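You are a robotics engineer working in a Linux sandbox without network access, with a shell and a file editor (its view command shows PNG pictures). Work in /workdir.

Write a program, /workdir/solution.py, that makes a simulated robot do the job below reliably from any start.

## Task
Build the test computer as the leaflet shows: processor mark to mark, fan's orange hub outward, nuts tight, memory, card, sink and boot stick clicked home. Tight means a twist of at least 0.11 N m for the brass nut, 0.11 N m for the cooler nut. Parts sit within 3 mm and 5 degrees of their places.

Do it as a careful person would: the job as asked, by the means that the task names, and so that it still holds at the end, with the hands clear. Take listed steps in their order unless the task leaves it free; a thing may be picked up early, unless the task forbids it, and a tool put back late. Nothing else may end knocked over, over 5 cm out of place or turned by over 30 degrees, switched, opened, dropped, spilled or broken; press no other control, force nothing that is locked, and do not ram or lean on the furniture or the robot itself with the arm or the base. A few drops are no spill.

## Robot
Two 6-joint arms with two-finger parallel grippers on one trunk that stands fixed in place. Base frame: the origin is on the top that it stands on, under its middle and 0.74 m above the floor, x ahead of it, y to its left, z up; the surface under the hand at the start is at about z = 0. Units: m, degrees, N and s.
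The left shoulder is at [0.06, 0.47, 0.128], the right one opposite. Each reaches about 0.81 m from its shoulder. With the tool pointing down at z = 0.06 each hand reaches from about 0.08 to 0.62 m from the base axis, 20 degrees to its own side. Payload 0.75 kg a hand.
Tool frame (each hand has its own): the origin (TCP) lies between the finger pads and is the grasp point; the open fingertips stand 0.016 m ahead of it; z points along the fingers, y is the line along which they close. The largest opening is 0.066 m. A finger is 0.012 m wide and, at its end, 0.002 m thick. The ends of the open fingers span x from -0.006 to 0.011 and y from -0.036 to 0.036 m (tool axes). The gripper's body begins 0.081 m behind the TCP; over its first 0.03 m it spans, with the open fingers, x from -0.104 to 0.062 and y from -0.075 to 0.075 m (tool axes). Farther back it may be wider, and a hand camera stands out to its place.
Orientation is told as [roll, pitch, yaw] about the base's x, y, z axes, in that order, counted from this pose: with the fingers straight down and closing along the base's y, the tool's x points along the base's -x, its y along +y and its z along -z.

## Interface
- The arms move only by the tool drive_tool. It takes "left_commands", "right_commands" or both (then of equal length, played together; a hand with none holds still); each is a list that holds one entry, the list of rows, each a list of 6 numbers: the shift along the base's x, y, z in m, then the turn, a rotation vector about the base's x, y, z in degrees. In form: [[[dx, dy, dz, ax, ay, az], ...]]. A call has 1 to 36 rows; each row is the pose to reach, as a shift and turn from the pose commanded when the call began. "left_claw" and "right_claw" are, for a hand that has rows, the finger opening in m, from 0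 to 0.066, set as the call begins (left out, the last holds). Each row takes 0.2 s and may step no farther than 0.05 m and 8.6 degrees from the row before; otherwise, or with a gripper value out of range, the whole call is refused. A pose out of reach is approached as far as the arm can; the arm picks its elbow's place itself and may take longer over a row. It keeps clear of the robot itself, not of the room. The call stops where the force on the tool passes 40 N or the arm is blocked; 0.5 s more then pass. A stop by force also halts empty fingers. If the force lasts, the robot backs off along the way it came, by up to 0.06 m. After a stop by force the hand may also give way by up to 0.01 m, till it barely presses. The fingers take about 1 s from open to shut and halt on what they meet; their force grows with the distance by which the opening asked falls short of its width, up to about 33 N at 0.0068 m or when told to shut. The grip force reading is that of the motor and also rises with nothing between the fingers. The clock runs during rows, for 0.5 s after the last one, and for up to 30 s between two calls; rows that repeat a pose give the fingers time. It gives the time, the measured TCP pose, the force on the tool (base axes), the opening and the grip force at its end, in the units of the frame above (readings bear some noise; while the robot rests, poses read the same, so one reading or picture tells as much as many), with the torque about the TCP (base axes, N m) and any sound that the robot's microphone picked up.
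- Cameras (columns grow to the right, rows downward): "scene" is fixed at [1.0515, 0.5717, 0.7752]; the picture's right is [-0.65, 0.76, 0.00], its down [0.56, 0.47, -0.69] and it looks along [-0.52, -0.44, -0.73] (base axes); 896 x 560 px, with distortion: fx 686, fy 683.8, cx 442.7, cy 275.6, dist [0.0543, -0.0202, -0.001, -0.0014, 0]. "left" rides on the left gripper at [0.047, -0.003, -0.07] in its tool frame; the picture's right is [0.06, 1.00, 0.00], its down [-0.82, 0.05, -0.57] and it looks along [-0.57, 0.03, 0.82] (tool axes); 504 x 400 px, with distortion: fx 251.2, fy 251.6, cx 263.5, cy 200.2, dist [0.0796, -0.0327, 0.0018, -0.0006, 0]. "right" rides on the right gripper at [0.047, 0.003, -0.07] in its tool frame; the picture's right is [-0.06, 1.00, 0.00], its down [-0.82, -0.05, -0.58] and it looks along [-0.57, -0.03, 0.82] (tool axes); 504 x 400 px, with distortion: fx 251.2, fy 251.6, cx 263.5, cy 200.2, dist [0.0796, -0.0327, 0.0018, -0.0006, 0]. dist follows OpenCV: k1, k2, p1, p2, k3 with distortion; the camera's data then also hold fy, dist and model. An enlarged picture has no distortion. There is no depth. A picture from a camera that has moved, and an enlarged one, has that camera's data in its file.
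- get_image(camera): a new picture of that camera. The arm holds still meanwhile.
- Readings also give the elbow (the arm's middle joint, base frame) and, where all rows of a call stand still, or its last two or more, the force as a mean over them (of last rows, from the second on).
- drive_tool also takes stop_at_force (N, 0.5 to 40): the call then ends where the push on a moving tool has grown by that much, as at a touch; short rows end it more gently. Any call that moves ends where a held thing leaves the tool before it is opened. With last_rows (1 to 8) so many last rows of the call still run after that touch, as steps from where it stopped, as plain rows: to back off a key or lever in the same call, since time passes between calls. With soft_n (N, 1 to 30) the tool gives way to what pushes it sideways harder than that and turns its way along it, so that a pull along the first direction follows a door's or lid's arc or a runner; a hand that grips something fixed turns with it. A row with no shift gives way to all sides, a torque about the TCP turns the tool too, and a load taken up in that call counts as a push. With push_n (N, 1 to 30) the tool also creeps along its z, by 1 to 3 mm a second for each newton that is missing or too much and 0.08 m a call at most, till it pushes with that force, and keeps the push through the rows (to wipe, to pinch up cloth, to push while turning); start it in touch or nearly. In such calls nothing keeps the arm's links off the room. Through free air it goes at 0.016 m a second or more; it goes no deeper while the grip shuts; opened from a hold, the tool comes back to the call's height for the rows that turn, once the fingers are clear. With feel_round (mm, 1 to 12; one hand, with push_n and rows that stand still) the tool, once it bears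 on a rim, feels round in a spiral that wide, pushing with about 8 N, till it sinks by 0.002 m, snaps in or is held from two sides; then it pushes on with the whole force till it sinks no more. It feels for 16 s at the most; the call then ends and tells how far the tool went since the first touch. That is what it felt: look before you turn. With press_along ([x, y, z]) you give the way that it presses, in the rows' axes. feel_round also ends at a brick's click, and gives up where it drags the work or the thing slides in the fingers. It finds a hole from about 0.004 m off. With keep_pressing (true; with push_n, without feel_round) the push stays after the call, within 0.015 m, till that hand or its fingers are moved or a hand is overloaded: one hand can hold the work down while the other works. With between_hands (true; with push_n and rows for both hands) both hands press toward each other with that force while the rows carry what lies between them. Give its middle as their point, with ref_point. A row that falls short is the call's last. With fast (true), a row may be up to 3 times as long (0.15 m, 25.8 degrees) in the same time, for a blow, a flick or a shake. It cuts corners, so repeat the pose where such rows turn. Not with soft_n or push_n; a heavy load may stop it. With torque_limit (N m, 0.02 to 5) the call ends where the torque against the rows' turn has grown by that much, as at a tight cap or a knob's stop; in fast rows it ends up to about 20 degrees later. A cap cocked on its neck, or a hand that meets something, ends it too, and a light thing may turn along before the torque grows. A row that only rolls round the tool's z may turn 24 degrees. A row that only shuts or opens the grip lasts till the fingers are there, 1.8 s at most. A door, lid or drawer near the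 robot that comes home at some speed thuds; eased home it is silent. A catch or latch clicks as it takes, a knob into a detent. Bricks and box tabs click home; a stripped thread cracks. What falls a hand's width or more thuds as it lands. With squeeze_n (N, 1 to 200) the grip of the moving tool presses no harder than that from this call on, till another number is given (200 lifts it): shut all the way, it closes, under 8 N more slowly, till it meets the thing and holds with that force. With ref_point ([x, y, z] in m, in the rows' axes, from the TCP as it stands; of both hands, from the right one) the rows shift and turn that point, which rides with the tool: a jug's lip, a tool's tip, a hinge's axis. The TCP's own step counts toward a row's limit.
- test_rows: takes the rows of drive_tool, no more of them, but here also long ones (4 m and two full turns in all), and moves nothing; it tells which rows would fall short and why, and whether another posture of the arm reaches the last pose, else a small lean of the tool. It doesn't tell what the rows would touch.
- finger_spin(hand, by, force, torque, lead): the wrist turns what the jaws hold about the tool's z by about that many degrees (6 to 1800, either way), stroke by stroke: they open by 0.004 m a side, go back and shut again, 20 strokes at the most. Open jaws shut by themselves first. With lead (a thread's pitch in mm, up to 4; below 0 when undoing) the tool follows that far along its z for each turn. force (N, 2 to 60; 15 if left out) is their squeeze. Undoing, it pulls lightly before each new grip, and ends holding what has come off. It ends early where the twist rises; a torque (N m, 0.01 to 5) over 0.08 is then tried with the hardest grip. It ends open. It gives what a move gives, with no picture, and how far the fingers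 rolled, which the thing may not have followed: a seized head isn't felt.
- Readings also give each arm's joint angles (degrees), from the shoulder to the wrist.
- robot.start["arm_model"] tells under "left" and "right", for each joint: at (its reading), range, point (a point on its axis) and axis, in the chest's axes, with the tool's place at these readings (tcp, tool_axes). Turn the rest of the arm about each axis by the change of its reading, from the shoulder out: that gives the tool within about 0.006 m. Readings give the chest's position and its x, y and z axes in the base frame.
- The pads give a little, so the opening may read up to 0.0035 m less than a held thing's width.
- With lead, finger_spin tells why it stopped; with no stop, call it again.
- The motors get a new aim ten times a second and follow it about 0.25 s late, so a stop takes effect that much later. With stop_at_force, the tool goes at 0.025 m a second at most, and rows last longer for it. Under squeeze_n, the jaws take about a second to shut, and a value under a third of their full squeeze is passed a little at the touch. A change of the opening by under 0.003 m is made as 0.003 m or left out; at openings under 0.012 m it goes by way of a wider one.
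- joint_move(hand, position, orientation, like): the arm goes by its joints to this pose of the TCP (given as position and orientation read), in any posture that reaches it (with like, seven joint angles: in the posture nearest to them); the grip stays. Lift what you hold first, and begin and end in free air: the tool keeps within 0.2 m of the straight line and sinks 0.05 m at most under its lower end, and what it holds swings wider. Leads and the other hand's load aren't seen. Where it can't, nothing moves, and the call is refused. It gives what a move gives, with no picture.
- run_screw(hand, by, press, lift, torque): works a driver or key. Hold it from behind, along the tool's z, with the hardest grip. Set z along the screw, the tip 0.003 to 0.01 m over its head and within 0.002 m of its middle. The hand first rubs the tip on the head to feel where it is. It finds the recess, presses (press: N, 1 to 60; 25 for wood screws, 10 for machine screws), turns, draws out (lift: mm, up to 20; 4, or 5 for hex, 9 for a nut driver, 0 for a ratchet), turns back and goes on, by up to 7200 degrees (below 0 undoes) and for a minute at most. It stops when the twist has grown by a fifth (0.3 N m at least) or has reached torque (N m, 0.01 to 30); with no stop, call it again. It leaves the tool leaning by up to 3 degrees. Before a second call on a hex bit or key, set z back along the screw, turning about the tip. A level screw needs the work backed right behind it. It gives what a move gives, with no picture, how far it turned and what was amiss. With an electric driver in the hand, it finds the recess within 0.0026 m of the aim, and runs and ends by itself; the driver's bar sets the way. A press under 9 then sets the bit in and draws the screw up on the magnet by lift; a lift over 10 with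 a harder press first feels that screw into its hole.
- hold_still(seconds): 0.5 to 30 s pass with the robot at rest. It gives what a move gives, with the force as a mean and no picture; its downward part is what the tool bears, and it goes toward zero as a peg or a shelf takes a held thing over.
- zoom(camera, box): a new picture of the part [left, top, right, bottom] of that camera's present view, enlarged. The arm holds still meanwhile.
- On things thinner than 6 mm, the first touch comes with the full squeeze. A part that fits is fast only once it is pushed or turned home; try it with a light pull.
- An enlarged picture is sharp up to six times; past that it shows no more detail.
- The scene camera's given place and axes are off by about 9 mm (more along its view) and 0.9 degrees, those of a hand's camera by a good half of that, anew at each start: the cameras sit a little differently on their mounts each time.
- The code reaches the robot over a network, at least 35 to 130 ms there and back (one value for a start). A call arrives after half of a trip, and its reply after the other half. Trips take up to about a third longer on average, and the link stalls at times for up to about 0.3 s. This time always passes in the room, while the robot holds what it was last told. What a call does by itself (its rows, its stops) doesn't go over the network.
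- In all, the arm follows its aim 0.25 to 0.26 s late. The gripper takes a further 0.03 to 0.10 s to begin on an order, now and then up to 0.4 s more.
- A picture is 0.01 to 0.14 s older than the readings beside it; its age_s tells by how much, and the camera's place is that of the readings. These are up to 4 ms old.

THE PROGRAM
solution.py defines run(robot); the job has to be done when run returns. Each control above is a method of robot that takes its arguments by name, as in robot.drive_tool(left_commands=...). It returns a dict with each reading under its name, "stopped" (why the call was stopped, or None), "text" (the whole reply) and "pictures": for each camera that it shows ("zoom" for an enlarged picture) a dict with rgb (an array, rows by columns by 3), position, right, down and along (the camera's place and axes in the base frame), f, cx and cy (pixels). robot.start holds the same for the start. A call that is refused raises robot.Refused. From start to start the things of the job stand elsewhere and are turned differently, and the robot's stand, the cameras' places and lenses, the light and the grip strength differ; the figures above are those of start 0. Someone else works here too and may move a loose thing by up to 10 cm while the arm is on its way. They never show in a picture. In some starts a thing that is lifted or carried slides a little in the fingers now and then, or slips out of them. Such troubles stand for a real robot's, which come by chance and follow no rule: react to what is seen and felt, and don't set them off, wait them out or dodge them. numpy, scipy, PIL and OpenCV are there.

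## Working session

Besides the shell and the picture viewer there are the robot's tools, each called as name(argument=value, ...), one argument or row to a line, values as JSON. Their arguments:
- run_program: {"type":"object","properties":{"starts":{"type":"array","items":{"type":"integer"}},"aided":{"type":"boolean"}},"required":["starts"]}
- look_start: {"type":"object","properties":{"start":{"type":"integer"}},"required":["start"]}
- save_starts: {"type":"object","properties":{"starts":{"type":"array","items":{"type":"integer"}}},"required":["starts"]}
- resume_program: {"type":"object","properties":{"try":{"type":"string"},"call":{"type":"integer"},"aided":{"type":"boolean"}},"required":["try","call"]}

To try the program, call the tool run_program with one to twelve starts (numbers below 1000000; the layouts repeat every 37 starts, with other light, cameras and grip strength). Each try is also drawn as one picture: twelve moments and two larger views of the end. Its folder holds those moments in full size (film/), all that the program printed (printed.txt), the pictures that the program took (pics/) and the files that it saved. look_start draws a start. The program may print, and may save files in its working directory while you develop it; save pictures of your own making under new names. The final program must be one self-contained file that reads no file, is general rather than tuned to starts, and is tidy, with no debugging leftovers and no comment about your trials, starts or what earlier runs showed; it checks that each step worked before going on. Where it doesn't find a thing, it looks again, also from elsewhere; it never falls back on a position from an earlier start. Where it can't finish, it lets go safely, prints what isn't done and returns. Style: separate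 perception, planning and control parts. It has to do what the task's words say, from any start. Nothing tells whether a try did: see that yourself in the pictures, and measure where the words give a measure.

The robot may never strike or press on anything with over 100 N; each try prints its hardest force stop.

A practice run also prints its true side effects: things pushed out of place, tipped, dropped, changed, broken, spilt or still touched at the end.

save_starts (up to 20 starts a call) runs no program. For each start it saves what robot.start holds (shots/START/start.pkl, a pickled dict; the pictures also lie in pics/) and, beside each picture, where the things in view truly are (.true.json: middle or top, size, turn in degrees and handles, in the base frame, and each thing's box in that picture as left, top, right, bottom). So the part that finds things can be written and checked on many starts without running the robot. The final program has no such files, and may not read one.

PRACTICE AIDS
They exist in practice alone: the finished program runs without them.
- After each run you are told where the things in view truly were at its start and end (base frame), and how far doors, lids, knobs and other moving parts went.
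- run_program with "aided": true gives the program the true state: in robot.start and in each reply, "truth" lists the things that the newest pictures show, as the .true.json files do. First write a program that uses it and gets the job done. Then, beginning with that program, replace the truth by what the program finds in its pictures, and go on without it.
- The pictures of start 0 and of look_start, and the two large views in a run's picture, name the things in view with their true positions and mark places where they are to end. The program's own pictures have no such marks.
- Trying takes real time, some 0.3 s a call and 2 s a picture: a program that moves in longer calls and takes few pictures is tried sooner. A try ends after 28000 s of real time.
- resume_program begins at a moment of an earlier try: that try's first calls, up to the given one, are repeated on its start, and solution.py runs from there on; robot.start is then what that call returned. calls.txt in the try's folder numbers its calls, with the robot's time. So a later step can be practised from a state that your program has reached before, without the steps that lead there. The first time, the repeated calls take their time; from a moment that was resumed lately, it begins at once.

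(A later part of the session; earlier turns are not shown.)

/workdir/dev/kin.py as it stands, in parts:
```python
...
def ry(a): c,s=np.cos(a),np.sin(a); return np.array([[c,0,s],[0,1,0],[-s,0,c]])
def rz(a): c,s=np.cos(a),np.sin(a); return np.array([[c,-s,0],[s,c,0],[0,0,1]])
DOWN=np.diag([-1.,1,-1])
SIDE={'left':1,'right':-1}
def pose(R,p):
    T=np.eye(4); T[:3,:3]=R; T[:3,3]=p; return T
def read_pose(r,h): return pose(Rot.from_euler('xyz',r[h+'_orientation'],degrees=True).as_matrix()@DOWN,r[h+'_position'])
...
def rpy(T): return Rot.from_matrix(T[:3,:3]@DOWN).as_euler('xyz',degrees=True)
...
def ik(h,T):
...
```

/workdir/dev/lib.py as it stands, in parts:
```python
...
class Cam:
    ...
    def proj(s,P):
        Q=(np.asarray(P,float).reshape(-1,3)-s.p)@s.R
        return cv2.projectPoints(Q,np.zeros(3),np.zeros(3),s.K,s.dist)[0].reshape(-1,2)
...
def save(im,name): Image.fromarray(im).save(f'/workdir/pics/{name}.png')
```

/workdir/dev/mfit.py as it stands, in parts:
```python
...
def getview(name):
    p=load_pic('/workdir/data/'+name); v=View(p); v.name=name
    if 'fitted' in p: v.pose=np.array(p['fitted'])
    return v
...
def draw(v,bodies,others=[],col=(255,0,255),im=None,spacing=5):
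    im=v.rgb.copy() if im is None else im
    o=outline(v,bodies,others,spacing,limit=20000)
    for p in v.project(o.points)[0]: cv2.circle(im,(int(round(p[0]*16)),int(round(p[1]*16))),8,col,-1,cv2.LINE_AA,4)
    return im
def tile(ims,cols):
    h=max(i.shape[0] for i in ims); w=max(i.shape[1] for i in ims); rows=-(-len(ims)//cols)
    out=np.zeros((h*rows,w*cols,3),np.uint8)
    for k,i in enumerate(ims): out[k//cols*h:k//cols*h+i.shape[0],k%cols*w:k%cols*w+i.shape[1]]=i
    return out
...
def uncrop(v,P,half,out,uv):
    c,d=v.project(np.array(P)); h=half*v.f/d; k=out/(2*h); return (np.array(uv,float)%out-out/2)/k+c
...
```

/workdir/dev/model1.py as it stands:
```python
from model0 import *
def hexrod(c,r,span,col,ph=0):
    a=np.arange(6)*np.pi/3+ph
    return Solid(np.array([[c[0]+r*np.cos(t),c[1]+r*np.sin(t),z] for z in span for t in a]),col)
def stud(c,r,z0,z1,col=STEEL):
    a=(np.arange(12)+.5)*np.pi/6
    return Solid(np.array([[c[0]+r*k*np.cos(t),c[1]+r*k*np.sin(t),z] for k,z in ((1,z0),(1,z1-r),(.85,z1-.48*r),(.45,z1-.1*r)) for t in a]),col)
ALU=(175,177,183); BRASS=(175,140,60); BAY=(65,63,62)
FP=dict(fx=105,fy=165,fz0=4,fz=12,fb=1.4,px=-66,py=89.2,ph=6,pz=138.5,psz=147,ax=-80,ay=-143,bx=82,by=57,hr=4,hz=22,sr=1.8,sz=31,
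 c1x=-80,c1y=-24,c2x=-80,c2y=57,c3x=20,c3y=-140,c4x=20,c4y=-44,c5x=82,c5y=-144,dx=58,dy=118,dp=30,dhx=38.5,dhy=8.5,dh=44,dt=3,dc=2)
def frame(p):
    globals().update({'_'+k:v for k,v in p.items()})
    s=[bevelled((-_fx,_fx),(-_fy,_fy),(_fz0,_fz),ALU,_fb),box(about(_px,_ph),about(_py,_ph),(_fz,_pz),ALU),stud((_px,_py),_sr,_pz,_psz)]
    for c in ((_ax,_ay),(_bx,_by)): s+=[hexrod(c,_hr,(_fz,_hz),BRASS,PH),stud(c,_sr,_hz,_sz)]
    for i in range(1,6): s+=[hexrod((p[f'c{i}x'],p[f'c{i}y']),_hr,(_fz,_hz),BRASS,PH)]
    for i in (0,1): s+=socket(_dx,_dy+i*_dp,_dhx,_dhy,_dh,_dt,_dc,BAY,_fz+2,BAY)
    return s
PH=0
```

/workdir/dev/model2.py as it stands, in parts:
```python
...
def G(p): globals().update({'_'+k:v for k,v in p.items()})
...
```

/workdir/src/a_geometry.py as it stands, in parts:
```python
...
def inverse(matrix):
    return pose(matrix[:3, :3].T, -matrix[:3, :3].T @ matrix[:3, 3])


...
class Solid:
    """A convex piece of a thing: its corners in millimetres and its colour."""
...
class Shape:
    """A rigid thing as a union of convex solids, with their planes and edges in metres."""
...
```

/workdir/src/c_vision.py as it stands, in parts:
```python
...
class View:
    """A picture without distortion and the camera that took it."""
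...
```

View /workdir/pics/t.png

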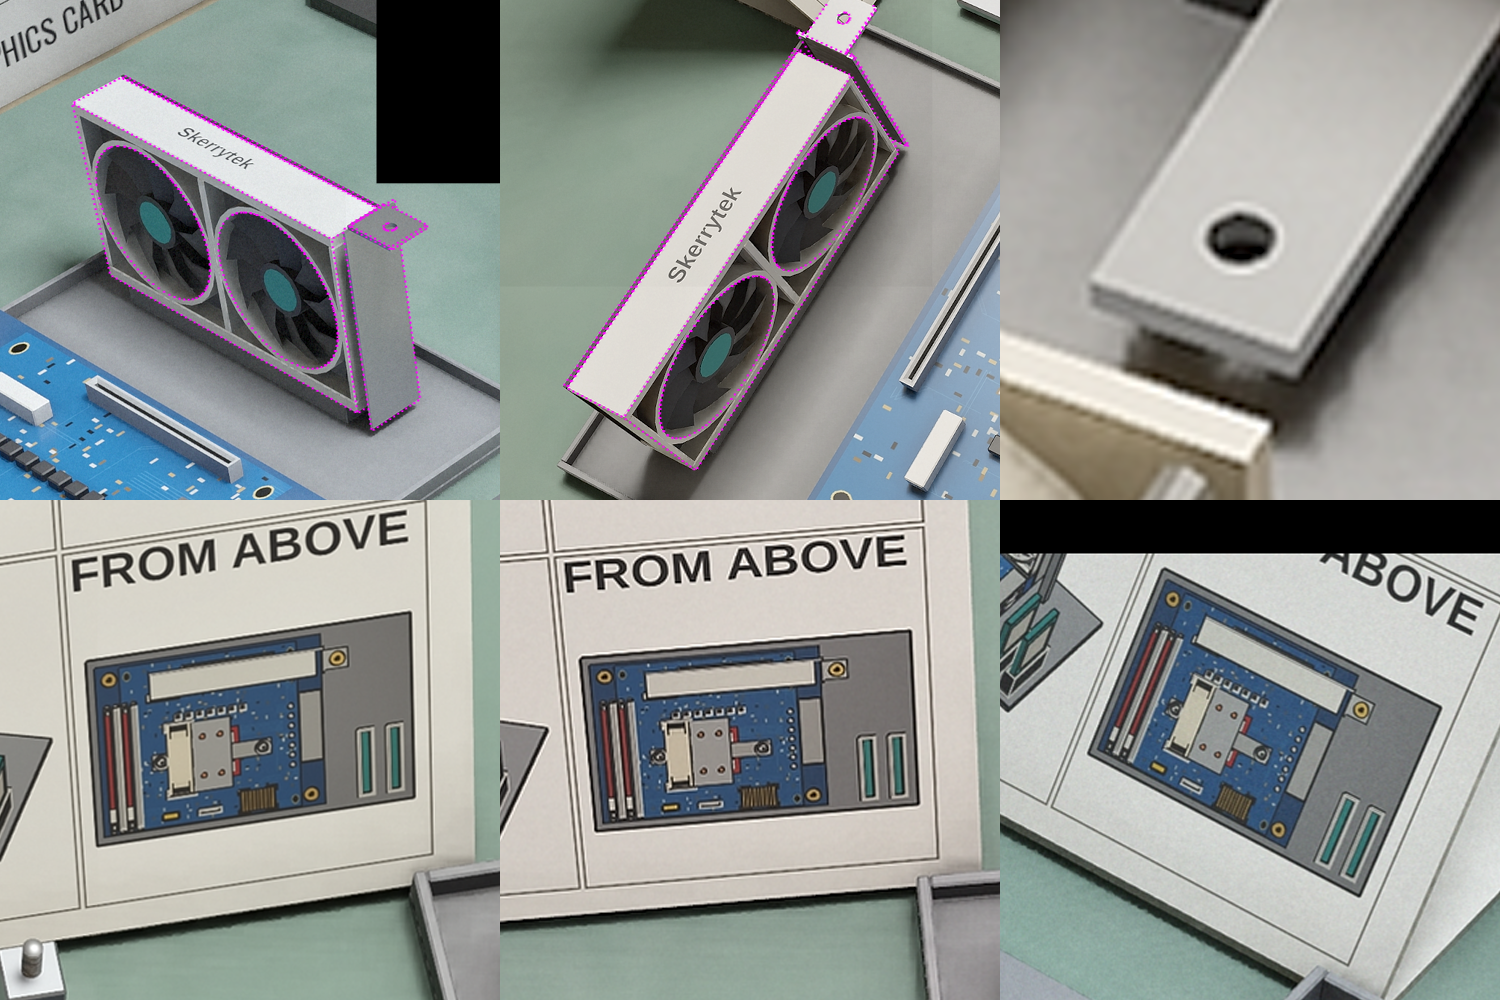

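```bash
cd /workdir/dev; cat > /tmp/a.py <<'E'
from model2 import *
vs=[getview(n) for n in ('m7','m4','m0','m16','m18')]
ims=[]
for v,pts in ((vs[0],[(86,660),(411,612),(415,795),(97,845)]),(vs[2],[(1164,568),(1441,706),(1360,895),(1088,751)])):
    src=np.float32([uncrop(v,[-.165,.16,.04],.055,500,p) for p in pts]); k=4.2
    dst=np.float32([[0,0],[330,0],[330,210],[0,210]])*k+10
    im=cv2.warpPerspective(v.rgb,cv2.getPerspectiveTransform(src,dst),(760,900),flags=cv2.INTER_CUBIC)
    for i in range(4):
        u=int((165-42-104.25+9*i)*k+10); cv2.line(im,(u,150),(u,215),(0,255,0),1); cv2.line(im,(u,840),(u,890),(0,255,0),1)
    for x,y in ((-80,-142),(20,-94),(83,-87.6),(83,-47)): cv2.drawMarker(im,(int((165+y)*k+10),int((105+x)*k+10)),(255,0,255),0,12)
    ims.append(im)
save(tile(ims,2),'t')
E
/workdir/py /tmp/a.py
```

```text
(no output)
```

View /workdir/pics/t.png

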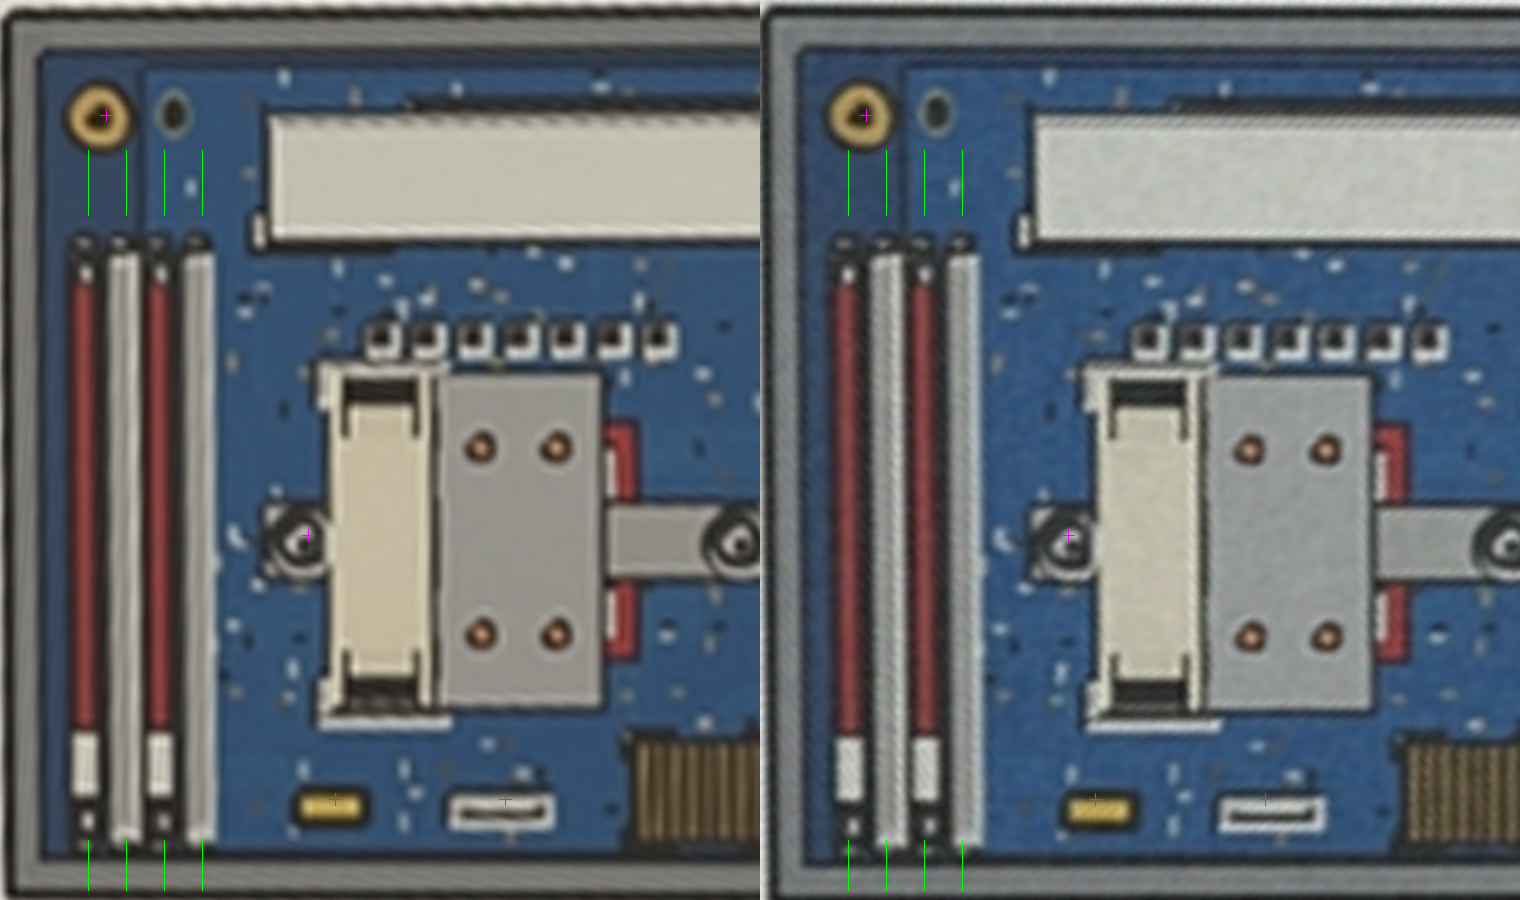

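```bash
cd /workdir
cat > dev/rec.py <<'E'
import pickle,numpy as np
class Rec:
    """wraps robot and logs each call"""
    def __init__(s,robot): s.r=robot; s.start=robot.start; s.Refused=robot.Refused; s.log=[('start',{},robot.start)]
    def __getattr__(s,n):
        def f(**k):
            r=getattr(s.r,n)(**k); s.log.append((n,k,r)); return r
        return f
    def save(s): pickle.dump(s.log,open('log.pkl','wb'))
E
cat > solution.py <<'E'
import numpy as np, os, sys, time, pickle
sys.path.insert(0,'/workdir/dev')
from kin import *
from lib import Cam
from rec import Rec
def tool(h,p,yaw,lean):
    return pose(rz(np.radians(yaw))@ry(-np.radians(lean))@DOWN,p)
def run(robot):
    robot=Rec(robot)
    try: go(robot)
    finally: robot.save()
def go(robot):
    f=[t for t in robot.start['truth'] if t['name']=='test frame'][0]['centre']
    r=robot.drive_tool(left_commands=[[[0,0,0.04*i,0,0,0] for i in range(1,4)]],right_commands=[[[0,0,0.04*i,0,0,0] for i in range(1,4)]])
    robot.joint_move(hand='left',position=[0.25,0.72,0.3],orientation=[0,0,50])
    robot.joint_move(hand='right',position=[0.2,-0.72,0.35],orientation=[0,0,-50])
    c=Cam(robot.get_image(camera='scene')['pictures']['scene'])
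    rng=np.random.default_rng(1)
    for h in ('right','left'):
        s=SIDE[h]; n=0
        def mv(T):
            try: return robot.joint_move(hand=h,position=list(T[:3,3]),orientation=list(rpy(T)))
            except robot.Refused as e: print('refused',e)
        mv(tool(h,[f[0]-.02,f[1]+s*.3,.3],0,15))
        if h=='right':
            for yaw,lean in ((0,0),(90,0),(-90,0),(170,0),(20,50)):
                T=tool(h,[f[0]+.02,f[1]-.22,.22],yaw,lean); mv(T)
                u,v=c.proj(T[:3,3]-T[:3,2]*.06)[0]; w=0.2*c.f/np.linalg.norm(T[:3,3]-c.p)
                try: robot.zoom(camera='scene',box=[int(max(0,u-w)),int(max(0,v-w*.625)),int(min(896,u+w)),int(min(560,v+w*.625))])
                except robot.Refused as e: print(e)
        mv(tool(h,[f[0]-.03,f[1]+s*.15,.22],-s*30,10))
        for o in (.066,.045,.03,.016,.008,0,.066):
            robot.drive_tool(**{h+'_commands':[[[0]*6]],h+'_claw':o})
            robot.zoom(camera=h,box=[0,0,504,400])
            if o in (.016,0): robot.zoom(camera=h,box=[170,90,350,230])
        while n<20:
            p=[f[0]+rng.uniform(-.06,.08),f[1]+s*rng.uniform(0,.38),rng.uniform(.19,.25)]
            lean=rng.choice([0,0,10,20,30]); yaw=np.degrees(np.arctan2(p[1]-s*.47,p[0]-.06))+rng.uniform(-70,70)
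            T=tool(h,p,yaw,lean); q=ik(h,T)
            if q is None or q[2]<.5: continue
            if mv(T): robot.get_image(camera=h); n+=1
        robot.joint_move(hand=h,position=[0.25,s*0.72,0.33],orientation=[0,0,s*50])
E
```

```text
(no output)
```

run_program(
  starts=[0,4,7,16],
  aided=true,
)

```text
start 0: the program ran to its end; ended at 107 s after 132 calls; force stops 0; side effects: none; picture: runs/007_start0/film.png
truly, at the start (base frame, m): test frame middle [0.5, 0.04, 0.074], turned 90.0 degrees; main board middle [0.567, -0.28, 0.035], turned 90.0 degrees; coin cell middle [0.647, 0.452, 0.014], turned 90.0 degrees; test processor middle [0.583, 0.275, 0.014], turned 90.0 degrees; contact frame middle [0.507, 0.28, 0.015], turned 90.0 degrees; tower cooler middle [0.41, 0.415, 0.058], turned 90.0 degrees; cooler fan middle [0.282, 0.313, 0.04], turned -158.0 degrees; slim drive middle [0.51, 0.34, 0.054], turned 90.0 degrees; slim drive middle [0.51, 0.38, 0.054], turned 90.0 degrees; brass nut middle [0.645, 0.262, 0.011], turned 90.0 degrees; brass nut middle [0.645, 0.299, 0.011], turned 90.0 degrees; chipset sink middle [0.59, 0.34, 0.013], turned 90.0 degrees; cooler nut middle [0.645, 0.373, 0.011], turned 90.0 degrees; cooler nut middle [0.645, 0.41, 0.011], turned 90.0 degrees; memory stick middle [0.545, 0.421, 0.024], turned 90.0 degrees; memory stick middle [0.545, 0.459, 0.024], turned 90.0 degrees
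truly, at the end (base frame, m): test frame middle [0.5, 0.04, 0.074], turned 90.0 degrees; main board middle [0.567, -0.28, 0.035], turned 90.0 degrees; coin cell middle [0.647, 0.452, 0.014], turned 90.0 degrees; test processor middle [0.583, 0.275, 0.014], turned 90.0 degrees; contact frame middle [0.507, 0.28, 0.015], turned 90.0 degrees; tower cooler middle [0.41, 0.415, 0.058], turned 90.0 degrees; cooler fan middle [0.282, 0.313, 0.04], turned -158.0 degrees; slim drive middle [0.51, 0.34, 0.054], turned 90.0 degrees; slim drive middle [0.51, 0.38, 0.054], turned 90.0 degrees; brass nut middle [0.645, 0.262, 0.011], turned 90.0 degrees; brass nut middle [0.645, 0.299, 0.011], turned 90.0 degrees; chipset sink middle [0.59, 0.34, 0.013], turned 90.0 degrees; cooler nut middle [0.645, 0.373, 0.011], turned 90.0 degrees; cooler nut middle [0.645, 0.41, 0.011], turned 90.0 degrees; memory stick middle [0.545, 0.421, 0.024], turned 90.0 degrees; memory stick middle [0.545, 0.459, 0.024], turned 90.0 degrees
refused it found no way there; nothing moved
refused it found no way there; nothing moved
refused it found no way there; nothing moved
refused it found no way there; nothing moved

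start 4: the program ran to its end; ended at 118 s after 132 calls; force stops 0; side effects: none; picture: runs/007_start4/film.png
truly, at the start (base frame, m): test frame middle [0.45, -0.06, 0.074], turned 90.0 degrees; main board middle [0.517, -0.38, 0.035], turned 90.0 degrees; coin cell middle [0.597, 0.352, 0.014], turned 90.0 degrees; test processor middle [0.533, 0.175, 0.014], turned 90.0 degrees; contact frame middle [0.457, 0.18, 0.015], turned 90.0 degrees; tower cooler middle [0.36, 0.315, 0.058], turned 90.0 degrees; cooler fan middle [0.36, 0.175, 0.044], turned 90.0 degrees; slim drive middle [0.46, 0.24, 0.054], turned 90.0 degrees; slim drive middle [0.46, 0.28, 0.054], turned 90.0 degrees; brass nut middle [0.595, 0.162, 0.011], turned 90.0 degrees; brass nut middle [0.595, 0.199, 0.011], turned 90.0 degrees; chipset sink middle [0.54, 0.24, 0.013], turned 90.0 degrees; cooler nut middle [0.597, 0.244, 0.011], turned -149.0 degrees; cooler nut middle [0.595, 0.31, 0.011], turned 90.0 degrees; memory stick middle [0.495, 0.321, 0.024], turned 90.0 degrees; memory stick middle [0.495, 0.359, 0.024], turned 90.0 degrees
truly, at the end (base frame, m): test frame middle [0.45, -0.06, 0.074], turned 90.0 degrees; main board middle [0.517, -0.38, 0.035], turned 90.0 degrees; coin cell middle [0.597, 0.352, 0.014], turned 90.0 degrees; test processor middle [0.533, 0.175, 0.014], turned 90.0 degrees; contact frame middle [0.457, 0.18, 0.015], turned 90.0 degrees; tower cooler middle [0.36, 0.315, 0.058], turned 90.0 degrees; cooler fan middle [0.36, 0.175, 0.044], turned 90.0 degrees; slim drive middle [0.46, 0.24, 0.054], turned 90.0 degrees; slim drive middle [0.46, 0.28, 0.054], turned 90.0 degrees; brass nut middle [0.595, 0.162, 0.011],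 turned 90.0 degrees; brass nut middle [0.595, 0.199, 0.011], turned 90.0 degrees; chipset sink middle [0.54, 0.24, 0.013], turned 90.0 degrees; cooler nut middle [0.597, 0.244, 0.011], turned -149.0 degrees; cooler nut middle [0.595, 0.31, 0.011], turned 90.0 degrees; memory stick middle [0.495, 0.321, 0.024], turned 90.0 degrees; memory stick middle [0.495, 0.359, 0.024], turned 90.0 degrees

start 7: the program ran to its end; ended at 115 s after 132 calls; force stops 0; side effects: none; picture: runs/007_start7/film.png
truly, at the start (base frame, m): test frame middle [0.5, -0.01, 0.074], turned 90.0 degrees; main board middle [0.567, -0.33, 0.035], turned 90.0 degrees; coin cell middle [0.647, 0.402, 0.014], turned 90.0 degrees; test processor middle [0.583, 0.225, 0.014], turned 90.0 degrees; contact frame middle [0.507, 0.23, 0.015], turned 90.0 degrees; tower cooler middle [0.41, 0.365, 0.058], turned 90.0 degrees; cooler fan middle [0.41, 0.225, 0.044], turned 90.0 degrees; slim drive middle [0.51, 0.29, 0.054], turned 90.0 degrees; slim drive middle [0.51, 0.33, 0.054], turned 90.0 degrees; brass nut middle [0.645, 0.212, 0.011], turned 90.0 degrees; brass nut middle [0.685, 0.315, 0.007], turned -140.0 degrees; chipset sink middle [0.59, 0.29, 0.013], turned 90.0 degrees; cooler nut middle [0.632, 0.293, 0.011], turned -9.0 degrees; cooler nut middle [0.634, 0.34, 0.011], turned -105.0 degrees; memory stick middle [0.545, 0.371, 0.024], turned 90.0 degrees; memory stick middle [0.545, 0.409, 0.024], turned 90.0 degrees
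truly, at the end (base frame, m): test frame middle [0.5, -0.01, 0.074], turned 90.0 degrees; main board middle [0.567, -0.33, 0.035], turned 90.0 degrees; coin cell middle [0.647, 0.402, 0.014], turned 90.0 degrees; test processor middle [0.583, 0.225, 0.014], turned 90.0 degrees; contact frame middle [0.507, 0.23, 0.015], turned 90.0 degrees; tower cooler middle [0.41, 0.365, 0.058], turned 90.0 degrees; cooler fan middle [0.41, 0.225, 0.044], turned 90.0 degrees; slim drive middle [0.51, 0.29, 0.054], turned 90.0 degrees; slim drive middle [0.51, 0.33, 0.054], turned 90.0 degrees; brass nut middle [0.645, 0.212, 0.011], turned 90.0 degrees; brass nut middle [0.685, 0.315, 0.007], turned -140.0 degrees; chipset sink middle [0.59, 0.29, 0.013], turned 90.0 degrees; cooler nut middle [0.632, 0.293, 0.011], turned -9.0 degrees; cooler nut middle [0.634, 0.34, 0.011], turned -105.0 degrees; memory stick middle [0.545, 0.371, 0.024], turned 90.0 degrees; memory stick middle [0.545, 0.409, 0.024], turned 90.0 degrees

start 16: the program ran to its end; ended at 112 s after 132 calls; force stops 0; side effects: none; picture: runs/007_start16/film.png
truly, at the start (base frame, m): test frame middle [0.45, -0.06, 0.074], turned 90.0 degrees; main board middle [0.517, -0.38, 0.035], turned 90.0 degrees; coin cell middle [0.597, 0.352, 0.014], turned 90.0 degrees; test processor middle [0.533, 0.175, 0.014], turned 90.0 degrees; contact frame middle [0.457, 0.18, 0.015], turned 90.0 degrees; tower cooler middle [0.36, 0.315, 0.058], turned 90.0 degrees; cooler fan middle [0.36, 0.175, 0.044], turned 90.0 degrees; slim drive middle [0.46, 0.24, 0.054], turned 90.0 degrees; slim drive middle [0.46, 0.28, 0.054], turned 90.0 degrees; brass nut middle [0.595, 0.162, 0.011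], turned 90.0 degrees; brass nut middle [0.6, 0.394, 0.007], turned 96.0 degrees; chipset sink middle [0.54, 0.24, 0.013], turned 90.0 degrees; cooler nut middle [0.595, 0.273, 0.011], turned 90.0 degrees; cooler nut middle [0.388, 0.212, 0.011], turned 168.0 degrees; memory stick middle [0.495, 0.321, 0.024], turned 90.0 degrees; memory stick middle [0.495, 0.359, 0.024], turned 90.0 degrees
truly, at the end (base frame, m): test frame middle [0.45, -0.06, 0.074], turned 90.0 degrees; main board middle [0.517, -0.38, 0.035], turned 90.0 degrees; coin cell middle [0.597, 0.352, 0.014], turned 90.0 degrees; test processor middle [0.533, 0.175, 0.014], turned 90.0 degrees; contact frame middle [0.457, 0.18, 0.015], turned 90.0 degrees; tower cooler middle [0.36, 0.315, 0.058], turned 90.0 degrees; cooler fan middle [0.36, 0.175, 0.044], turned 90.0 degrees; slim drive middle [0.46, 0.24, 0.054], turned 90.0 degrees; slim drive middle [0.46, 0.28, 0.054], turned 90.0 degrees; brass nut middle [0.595, 0.162, 0.011], turned 90.0 degrees; brass nut middle [0.6, 0.394, 0.007], turned 96.0 degrees; chipset sink middle [0.54, 0.24, 0.013], turned 90.0 degrees; cooler nut middle [0.595, 0.273, 0.011], turned 90.0 degrees; cooler nut middle [0.388, 0.212, 0.011], turned 168.0 degrees; memory stick middle [0.495, 0.321, 0.024], turned 90.0 degrees; memory stick middle [0.495, 0.359, 0.024], turned 90.0 degrees
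```

```bash
cd /workdir; cat > /tmp/a.py <<'E'
import pickle
from mfit import *
ims=[]
for st in (0,16):
    L=pickle.load(open(f'/workdir/runs/007_start{st}/log.pkl','rb'))
    ims+=[cv2.resize(r['pictures']['zoom']['rgb'],(560,350),interpolation=cv2.INTER_AREA) for n,k,r in L if n=='zoom' and k['camera']=='scene']
    print([(k['box'],r['pictures']['zoom']['rgb'].shape,round(r['pictures']['zoom']['f'])) for n,k,r in L if n=='zoom'][:12])
print(L[-3][2]['text'][:600]); print({k:v for k,v in L[-3][2]['pictures']['left'].items() if k!='rgb'})
save(tile(ims[:9],3),'t')
E
./py /tmp/a.py
```

```text
[([150, 0, 405, 136], (563, 896, 3), 2442), ([150, 0, 405, 136], (563, 896, 3), 2442), ([150, 0, 405, 136], (563, 896, 3), 2442), ([150, 0, 405, 136], (563, 896, 3), 2442), ([168, 0, 424, 135], (563, 896, 3), 2429), ([0, 0, 504, 400], (396, 504, 3), 258), ([0, 0, 504, 400], (396, 504, 3), 258), ([0, 0, 504, 400], (396, 504, 3), 258), ([0, 0, 504, 400], (396, 504, 3), 258), ([170, 90, 350, 230], (396, 504, 3), 711), ([0, 0, 504, 400], (396, 504, 3), 258), ([0, 0, 504, 400], (396, 504, 3), 258)]
[([215, 221, 451, 369], (563, 896, 3), 1858), ([215, 221, 451, 369], (563, 896, 3), 1858), ([215, 221, 451, 369], (563, 896, 3), 1858), ([215, 221, 451, 369], (563, 896, 3), 1858), ([188, 226, 425, 374], (563, 896, 3), 1859), ([0, 0, 504, 400], (396, 504, 3), 258), ([0, 0, 504, 400], (396, 504, 3), 258), ([0, 0, 504, 400], (396, 504, 3), 258), ([0, 0, 504, 400], (396, 504, 3), 258), ([170, 90, 350, 230], (396, 504, 3), 711), ([0, 0, 504, 400], (396, 504, 3), 258), ([0, 0, 504, 400], (396, 504, 3), 258)]
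t: 108.8
left_position: [0.4166, 0.1466, 0.2088]
left_orientation: [1.1, 0.6, 21.3]
left_force: [-5.0, 6.5, -3.1]
left_torque: [0.06, 0.07, -0.08]
left_opening: 0.0659
left_grip_force: 0.0
left_joint angles: [42.1, 26.9, 0.0, 55.6, 0.1, 98.9, 63.4]
left_elbow: [0.2002, 0.3429, 0.3692]
right_position: [0.2511, -0.7216, 0.3235]
right_orientation: [0.0, 1.1, -50.0]
right_force: [0.6, -1.6, 0.6]
right_torque: [-0.02, -0.03, -0.02]
right_opening: 0.0656
right_grip_force: 0.1
right_joint angles: [-52.8, -4.8, 0.0, 77.1, 0.0, 108.8, -2.8]
right_elbow: [0.081, -0.4969, 0.4318]
chest position: [0.0001,Traceback (most recent call last):
  File "/tmp/a.py", line 8, in <module>
    print(L[-3][2]['text'][:600]); print({k:v for k,v in L[-3][2]['pictures']['left'].items() if k!='rgb'})
                                                         ~~~~~~~~~~~~~~~~~~~~^^^^^^^^
KeyError: 'left'
```

View /workdir/pics/t.png

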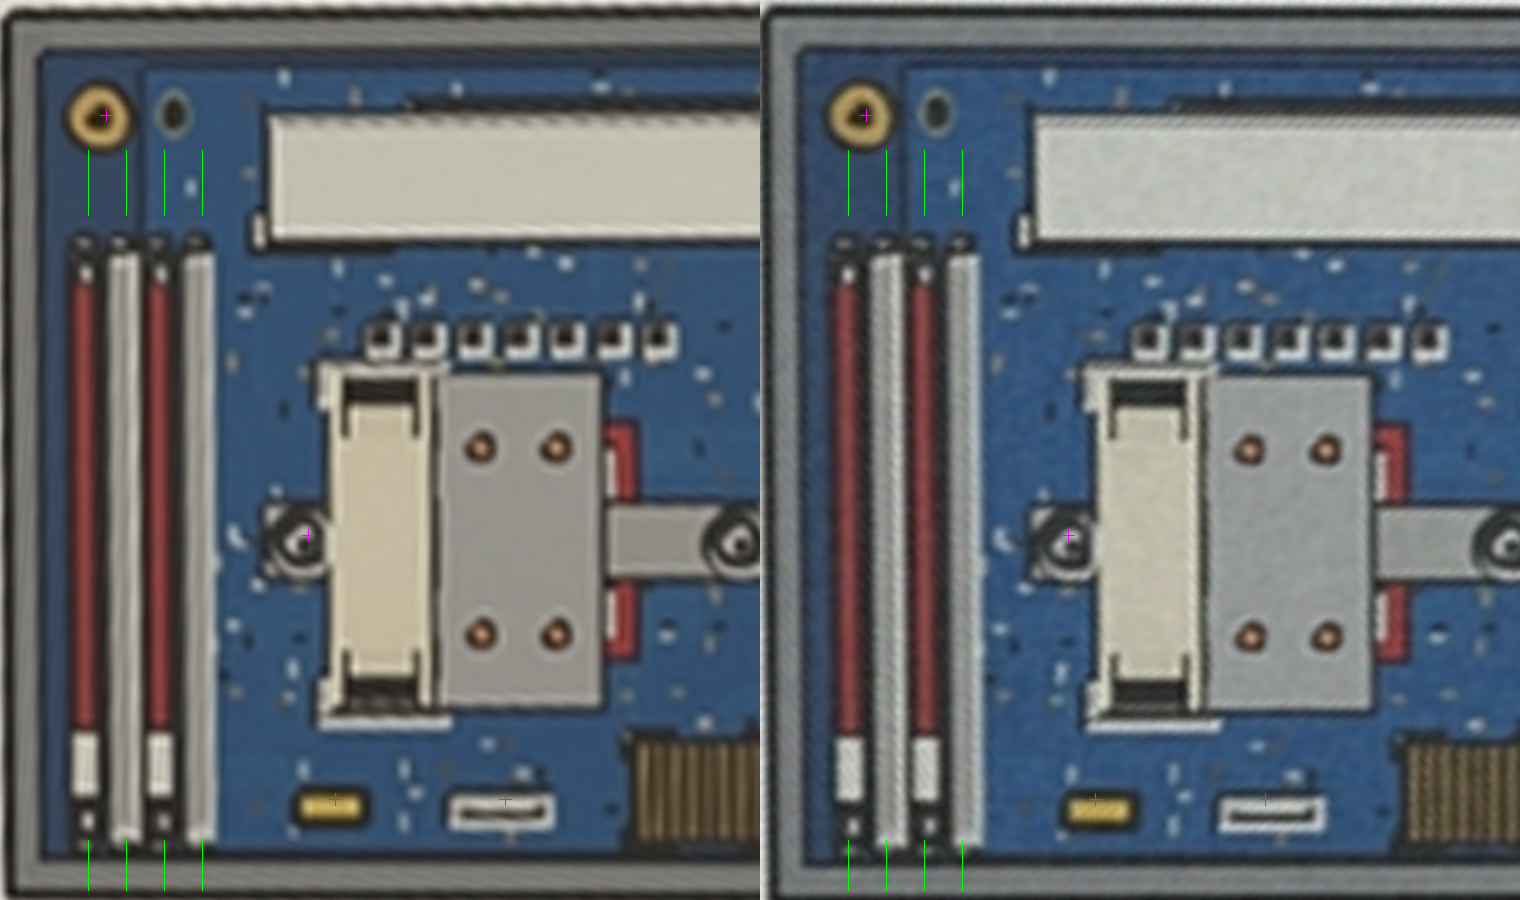

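```bash
cd /workdir; cat > /tmp/a.py <<'E'
import pickle
from mfit import *
ims=[]
for st in (0,16,7):
    L=pickle.load(open(f'/workdir/runs/007_start{st}/log.pkl','rb'))
    ims+=[cv2.resize((255*(r['pictures']['zoom']['rgb']/255)**.55).astype(np.uint8),(560,350),interpolation=cv2.INTER_AREA) for n,k,r in L if n=='zoom' and k['camera']=='scene']
print({k:v for k,v in L[-2][2]['pictures']['left'].items() if k!='rgb'})
save(tile([ims[i] for i in (0,1,4,5,6,7,8,9,11)],3),'t')
E
./py /tmp/a.py
```

```text
{'position': array([0.39, 0.25, 0.28]), 'right': array([-0.6 ,  0.8 ,  0.01]), 'down': array([0.47, 0.34, 0.81]), 'along': array([ 0.65,  0.49, -0.58]), 'f': 251.2, 'cx': 263.5, 'cy': 200.2, 'fy': 251.6, 'dist': array([ 0.08, -0.03,  0.  , -0.  ,  0.  ]), 'model': 'radial', 'age_s': 0.024}
```

View /workdir/pics/t.png

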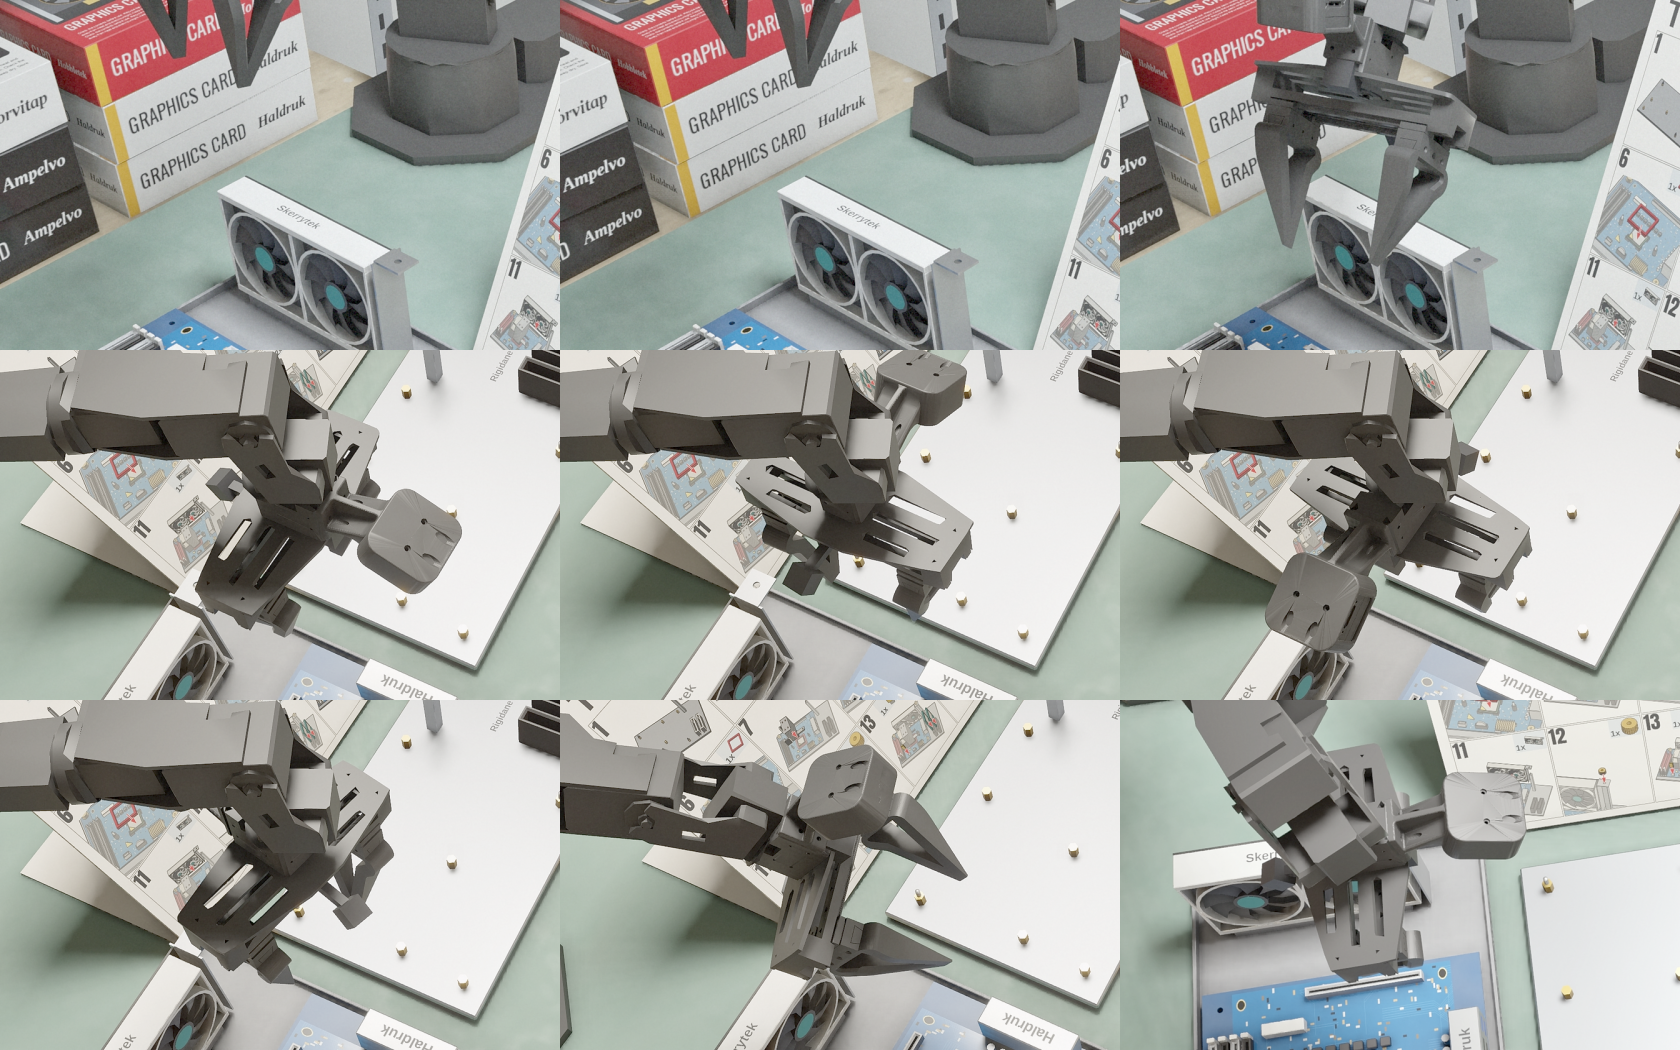

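```bash
cd /workdir; cat > /tmp/a.py <<'E'
import pickle
from mfit import *
ims=[]
L=pickle.load(open(f'/workdir/runs/007_start16/log.pkl','rb'))
ims+=[(255*(r['pictures']['zoom']['rgb']/255)**.55).astype(np.uint8) for n,k,r in L if n=='zoom' and k['camera']=='right']
print([r['right_opening'] for n,k,r in L if n=='drive_tool'])
save(tile([ims[i] for i in (0,1,2,3,4,5,6,7)]+[(255*([r for n,k,r in L if n=='zoom' and k['camera']=='scene'][4]['pictures']['zoom']['rgb'][130:530,250:754]/255)**.5).astype(np.uint8)],3),'t')
E
./py /tmp/a.py
```

```text
[0.0659, 0.0659, 0.0451, 0.03, 0.0159, 0.0081, 0.0, 0.0656, 0.0656, 0.0656, 0.0656, 0.0656, 0.0656, 0.0656, 0.0656]
```

View /workdir/pics/t.png

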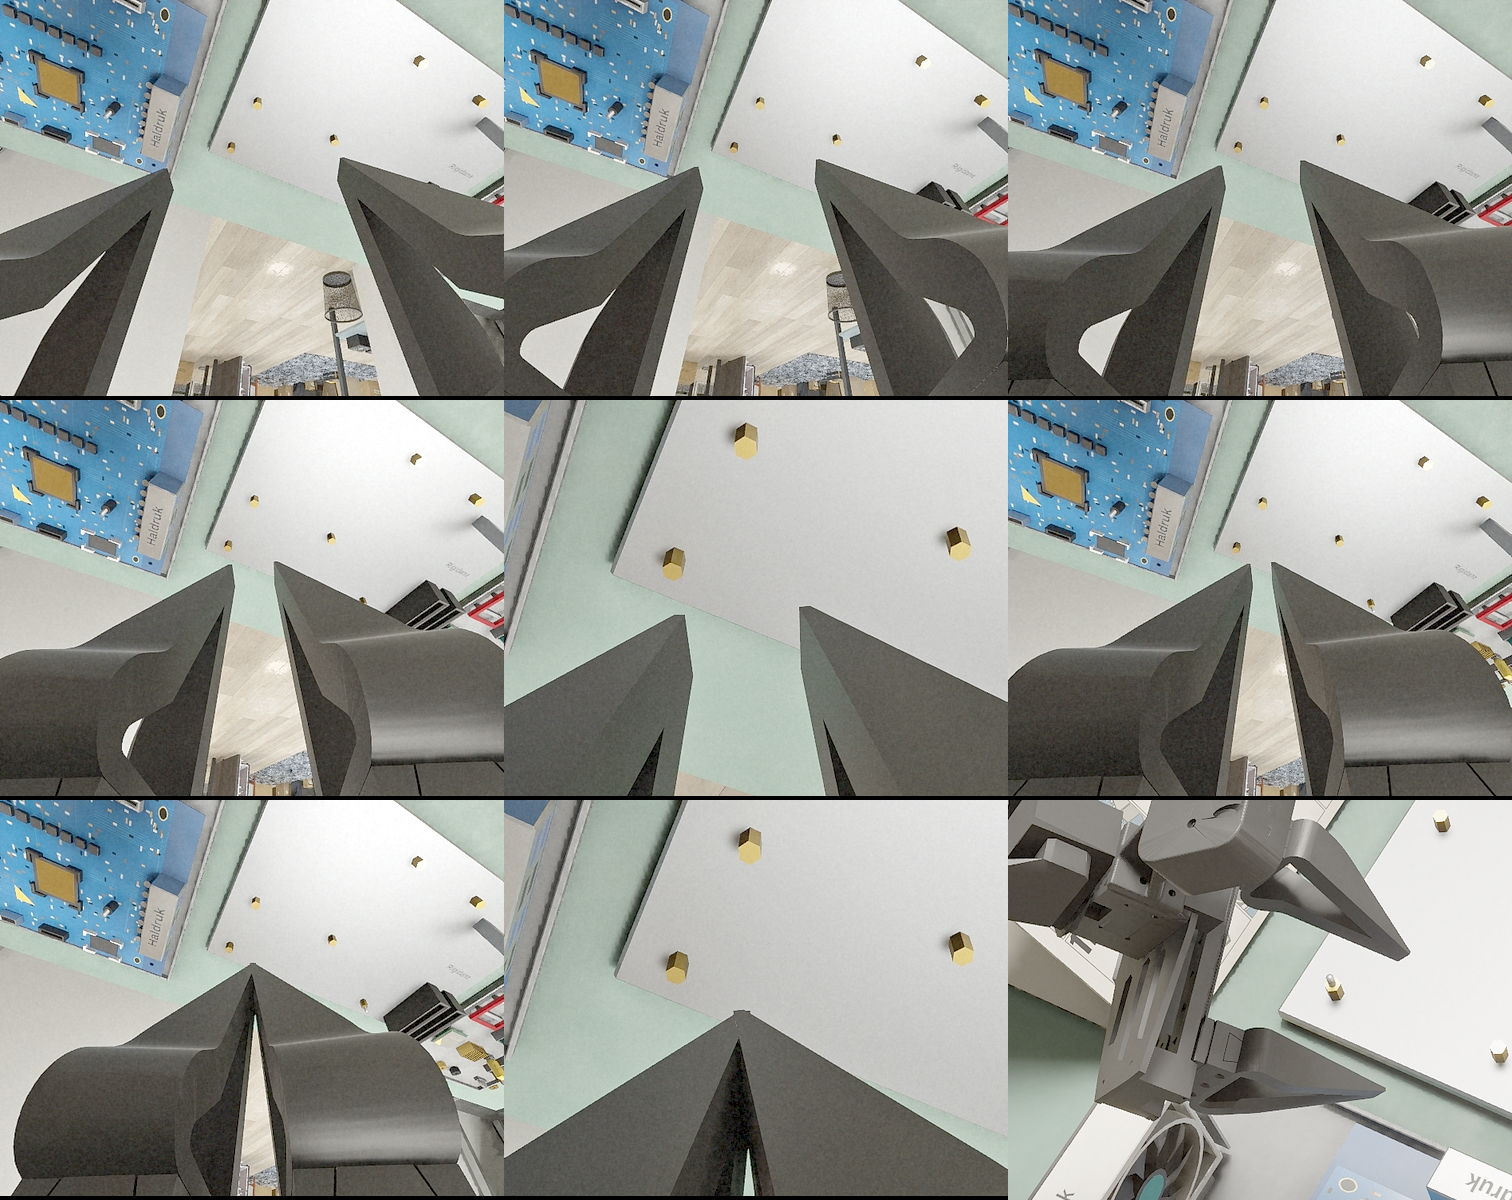

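```bash
cd /workdir; cat > dev/fing.py <<'E'
import pickle
from model2 import *
from kin import read_pose, read_q
def views(st):
    L=pickle.load(open(f'/workdir/runs/007_start{st}/log.pkl','rb')); out=[]
    for n,k,r in L:
        if 'left_position' in r: last=r
        if n=='zoom' and k['camera']!='scene':
            h=k['camera']; v=View(r['pictures']['zoom']); v.pose=inverse(read_pose(last,h))@v.told; v.open=last[h+'_opening']*1000; v.key=f'{h[0]}{st}'; v.name=''; out.append(v)
    return out
DARK=(40,40,40)
def finger(p,s):
    G(p)
    tip=[[x,y,_tz] for x in (_t0,_t1) for y in (0,_tt)]
    base=[[_a0,_yi,-45],[_a1,_yi,-45],[_b0,_yo,-45],[_b1,_yo,-45]]
    return [Solid(np.array(tip+base)*[1,s,1],DARK),Solid(np.array([[x,y,z] for x in (_a0,_a1+1) for y,z in ((_yi,-45),(_yi+2,-75),(_yo+4,-75),(_yo+6,-55),(_yo+2,-42))])*[1,s,1],DARK,False)]
def build(p,v):
    e=[p[v.key+c] for c in 'xyzabc']; E=pose(rot(np.array(e[3:])*DEG*.2),np.array(e[:3])*MM)
    E=v.pose@E@inverse(v.pose)
    return [(finger(p,s),E@at(0,s*v.open/2,0)) for s in (1,-1)]
P=dict(tz=16,t0=-3,t1=9,tt=2,a0=-12,a1=18,yi=3,yo=22,b0=-12,b1=18)
E
cat > /tmp/a.py <<'E'
from fing import *
V=views(16)+views(7)
for v in V: P.update({v.key+c:0 for c in 'xyzabc'})
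print(V[0].pose*[1,1,1,1000],V[9].pose*[1,1,1,1000])
ims=[]
for i in (0,2,5,9,11,14):
    v=V[i]; ims.append(draw(v,[(Shape(s),T) for s,T in build(P,v)],im=(255*(v.rgb/255)**.55).astype(np.uint8)))
save(tile(ims,3),'t')
E
./py /tmp/a.py
```

```text
[[  -0.06   -0.82   -0.57   47.59]
 [   1.     -0.05   -0.03    3.39]
 [  -0.     -0.57    0.82  -70.63]
 [   0.      0.      0.   1000.  ]] [[   0.06   -0.82   -0.57   47.39]
 [   1.      0.05    0.03   -2.15]
 [  -0.     -0.57    0.82  -70.4 ]
 [   0.      0.      0.   1000.  ]]Traceback (most recent call last):
  File "/tmp/a.py", line 7, in <module>
    v=V[i]; ims.append(draw(v,[(Shape(s),T) for s,T in build(P,v)],im=(255*(v.rgb/255)**.55).astype(np.uint8)))
                                                       ~~~~~^^^^^
  File "/workdir/dev/fing.py", line 20, in build
    return [(finger(p,s),E@at(0,s*v.open/2,0)) for s in (1,-1)]
             ~~~~~~^^^^^
  File "/workdir/dev/fing.py", line 14, in finger
    tip=[[x,y,_tz] for x in (_t0,_t1) for y in (0,_tt)]
                             ^^^
NameError: name '_t0' is not defined
```

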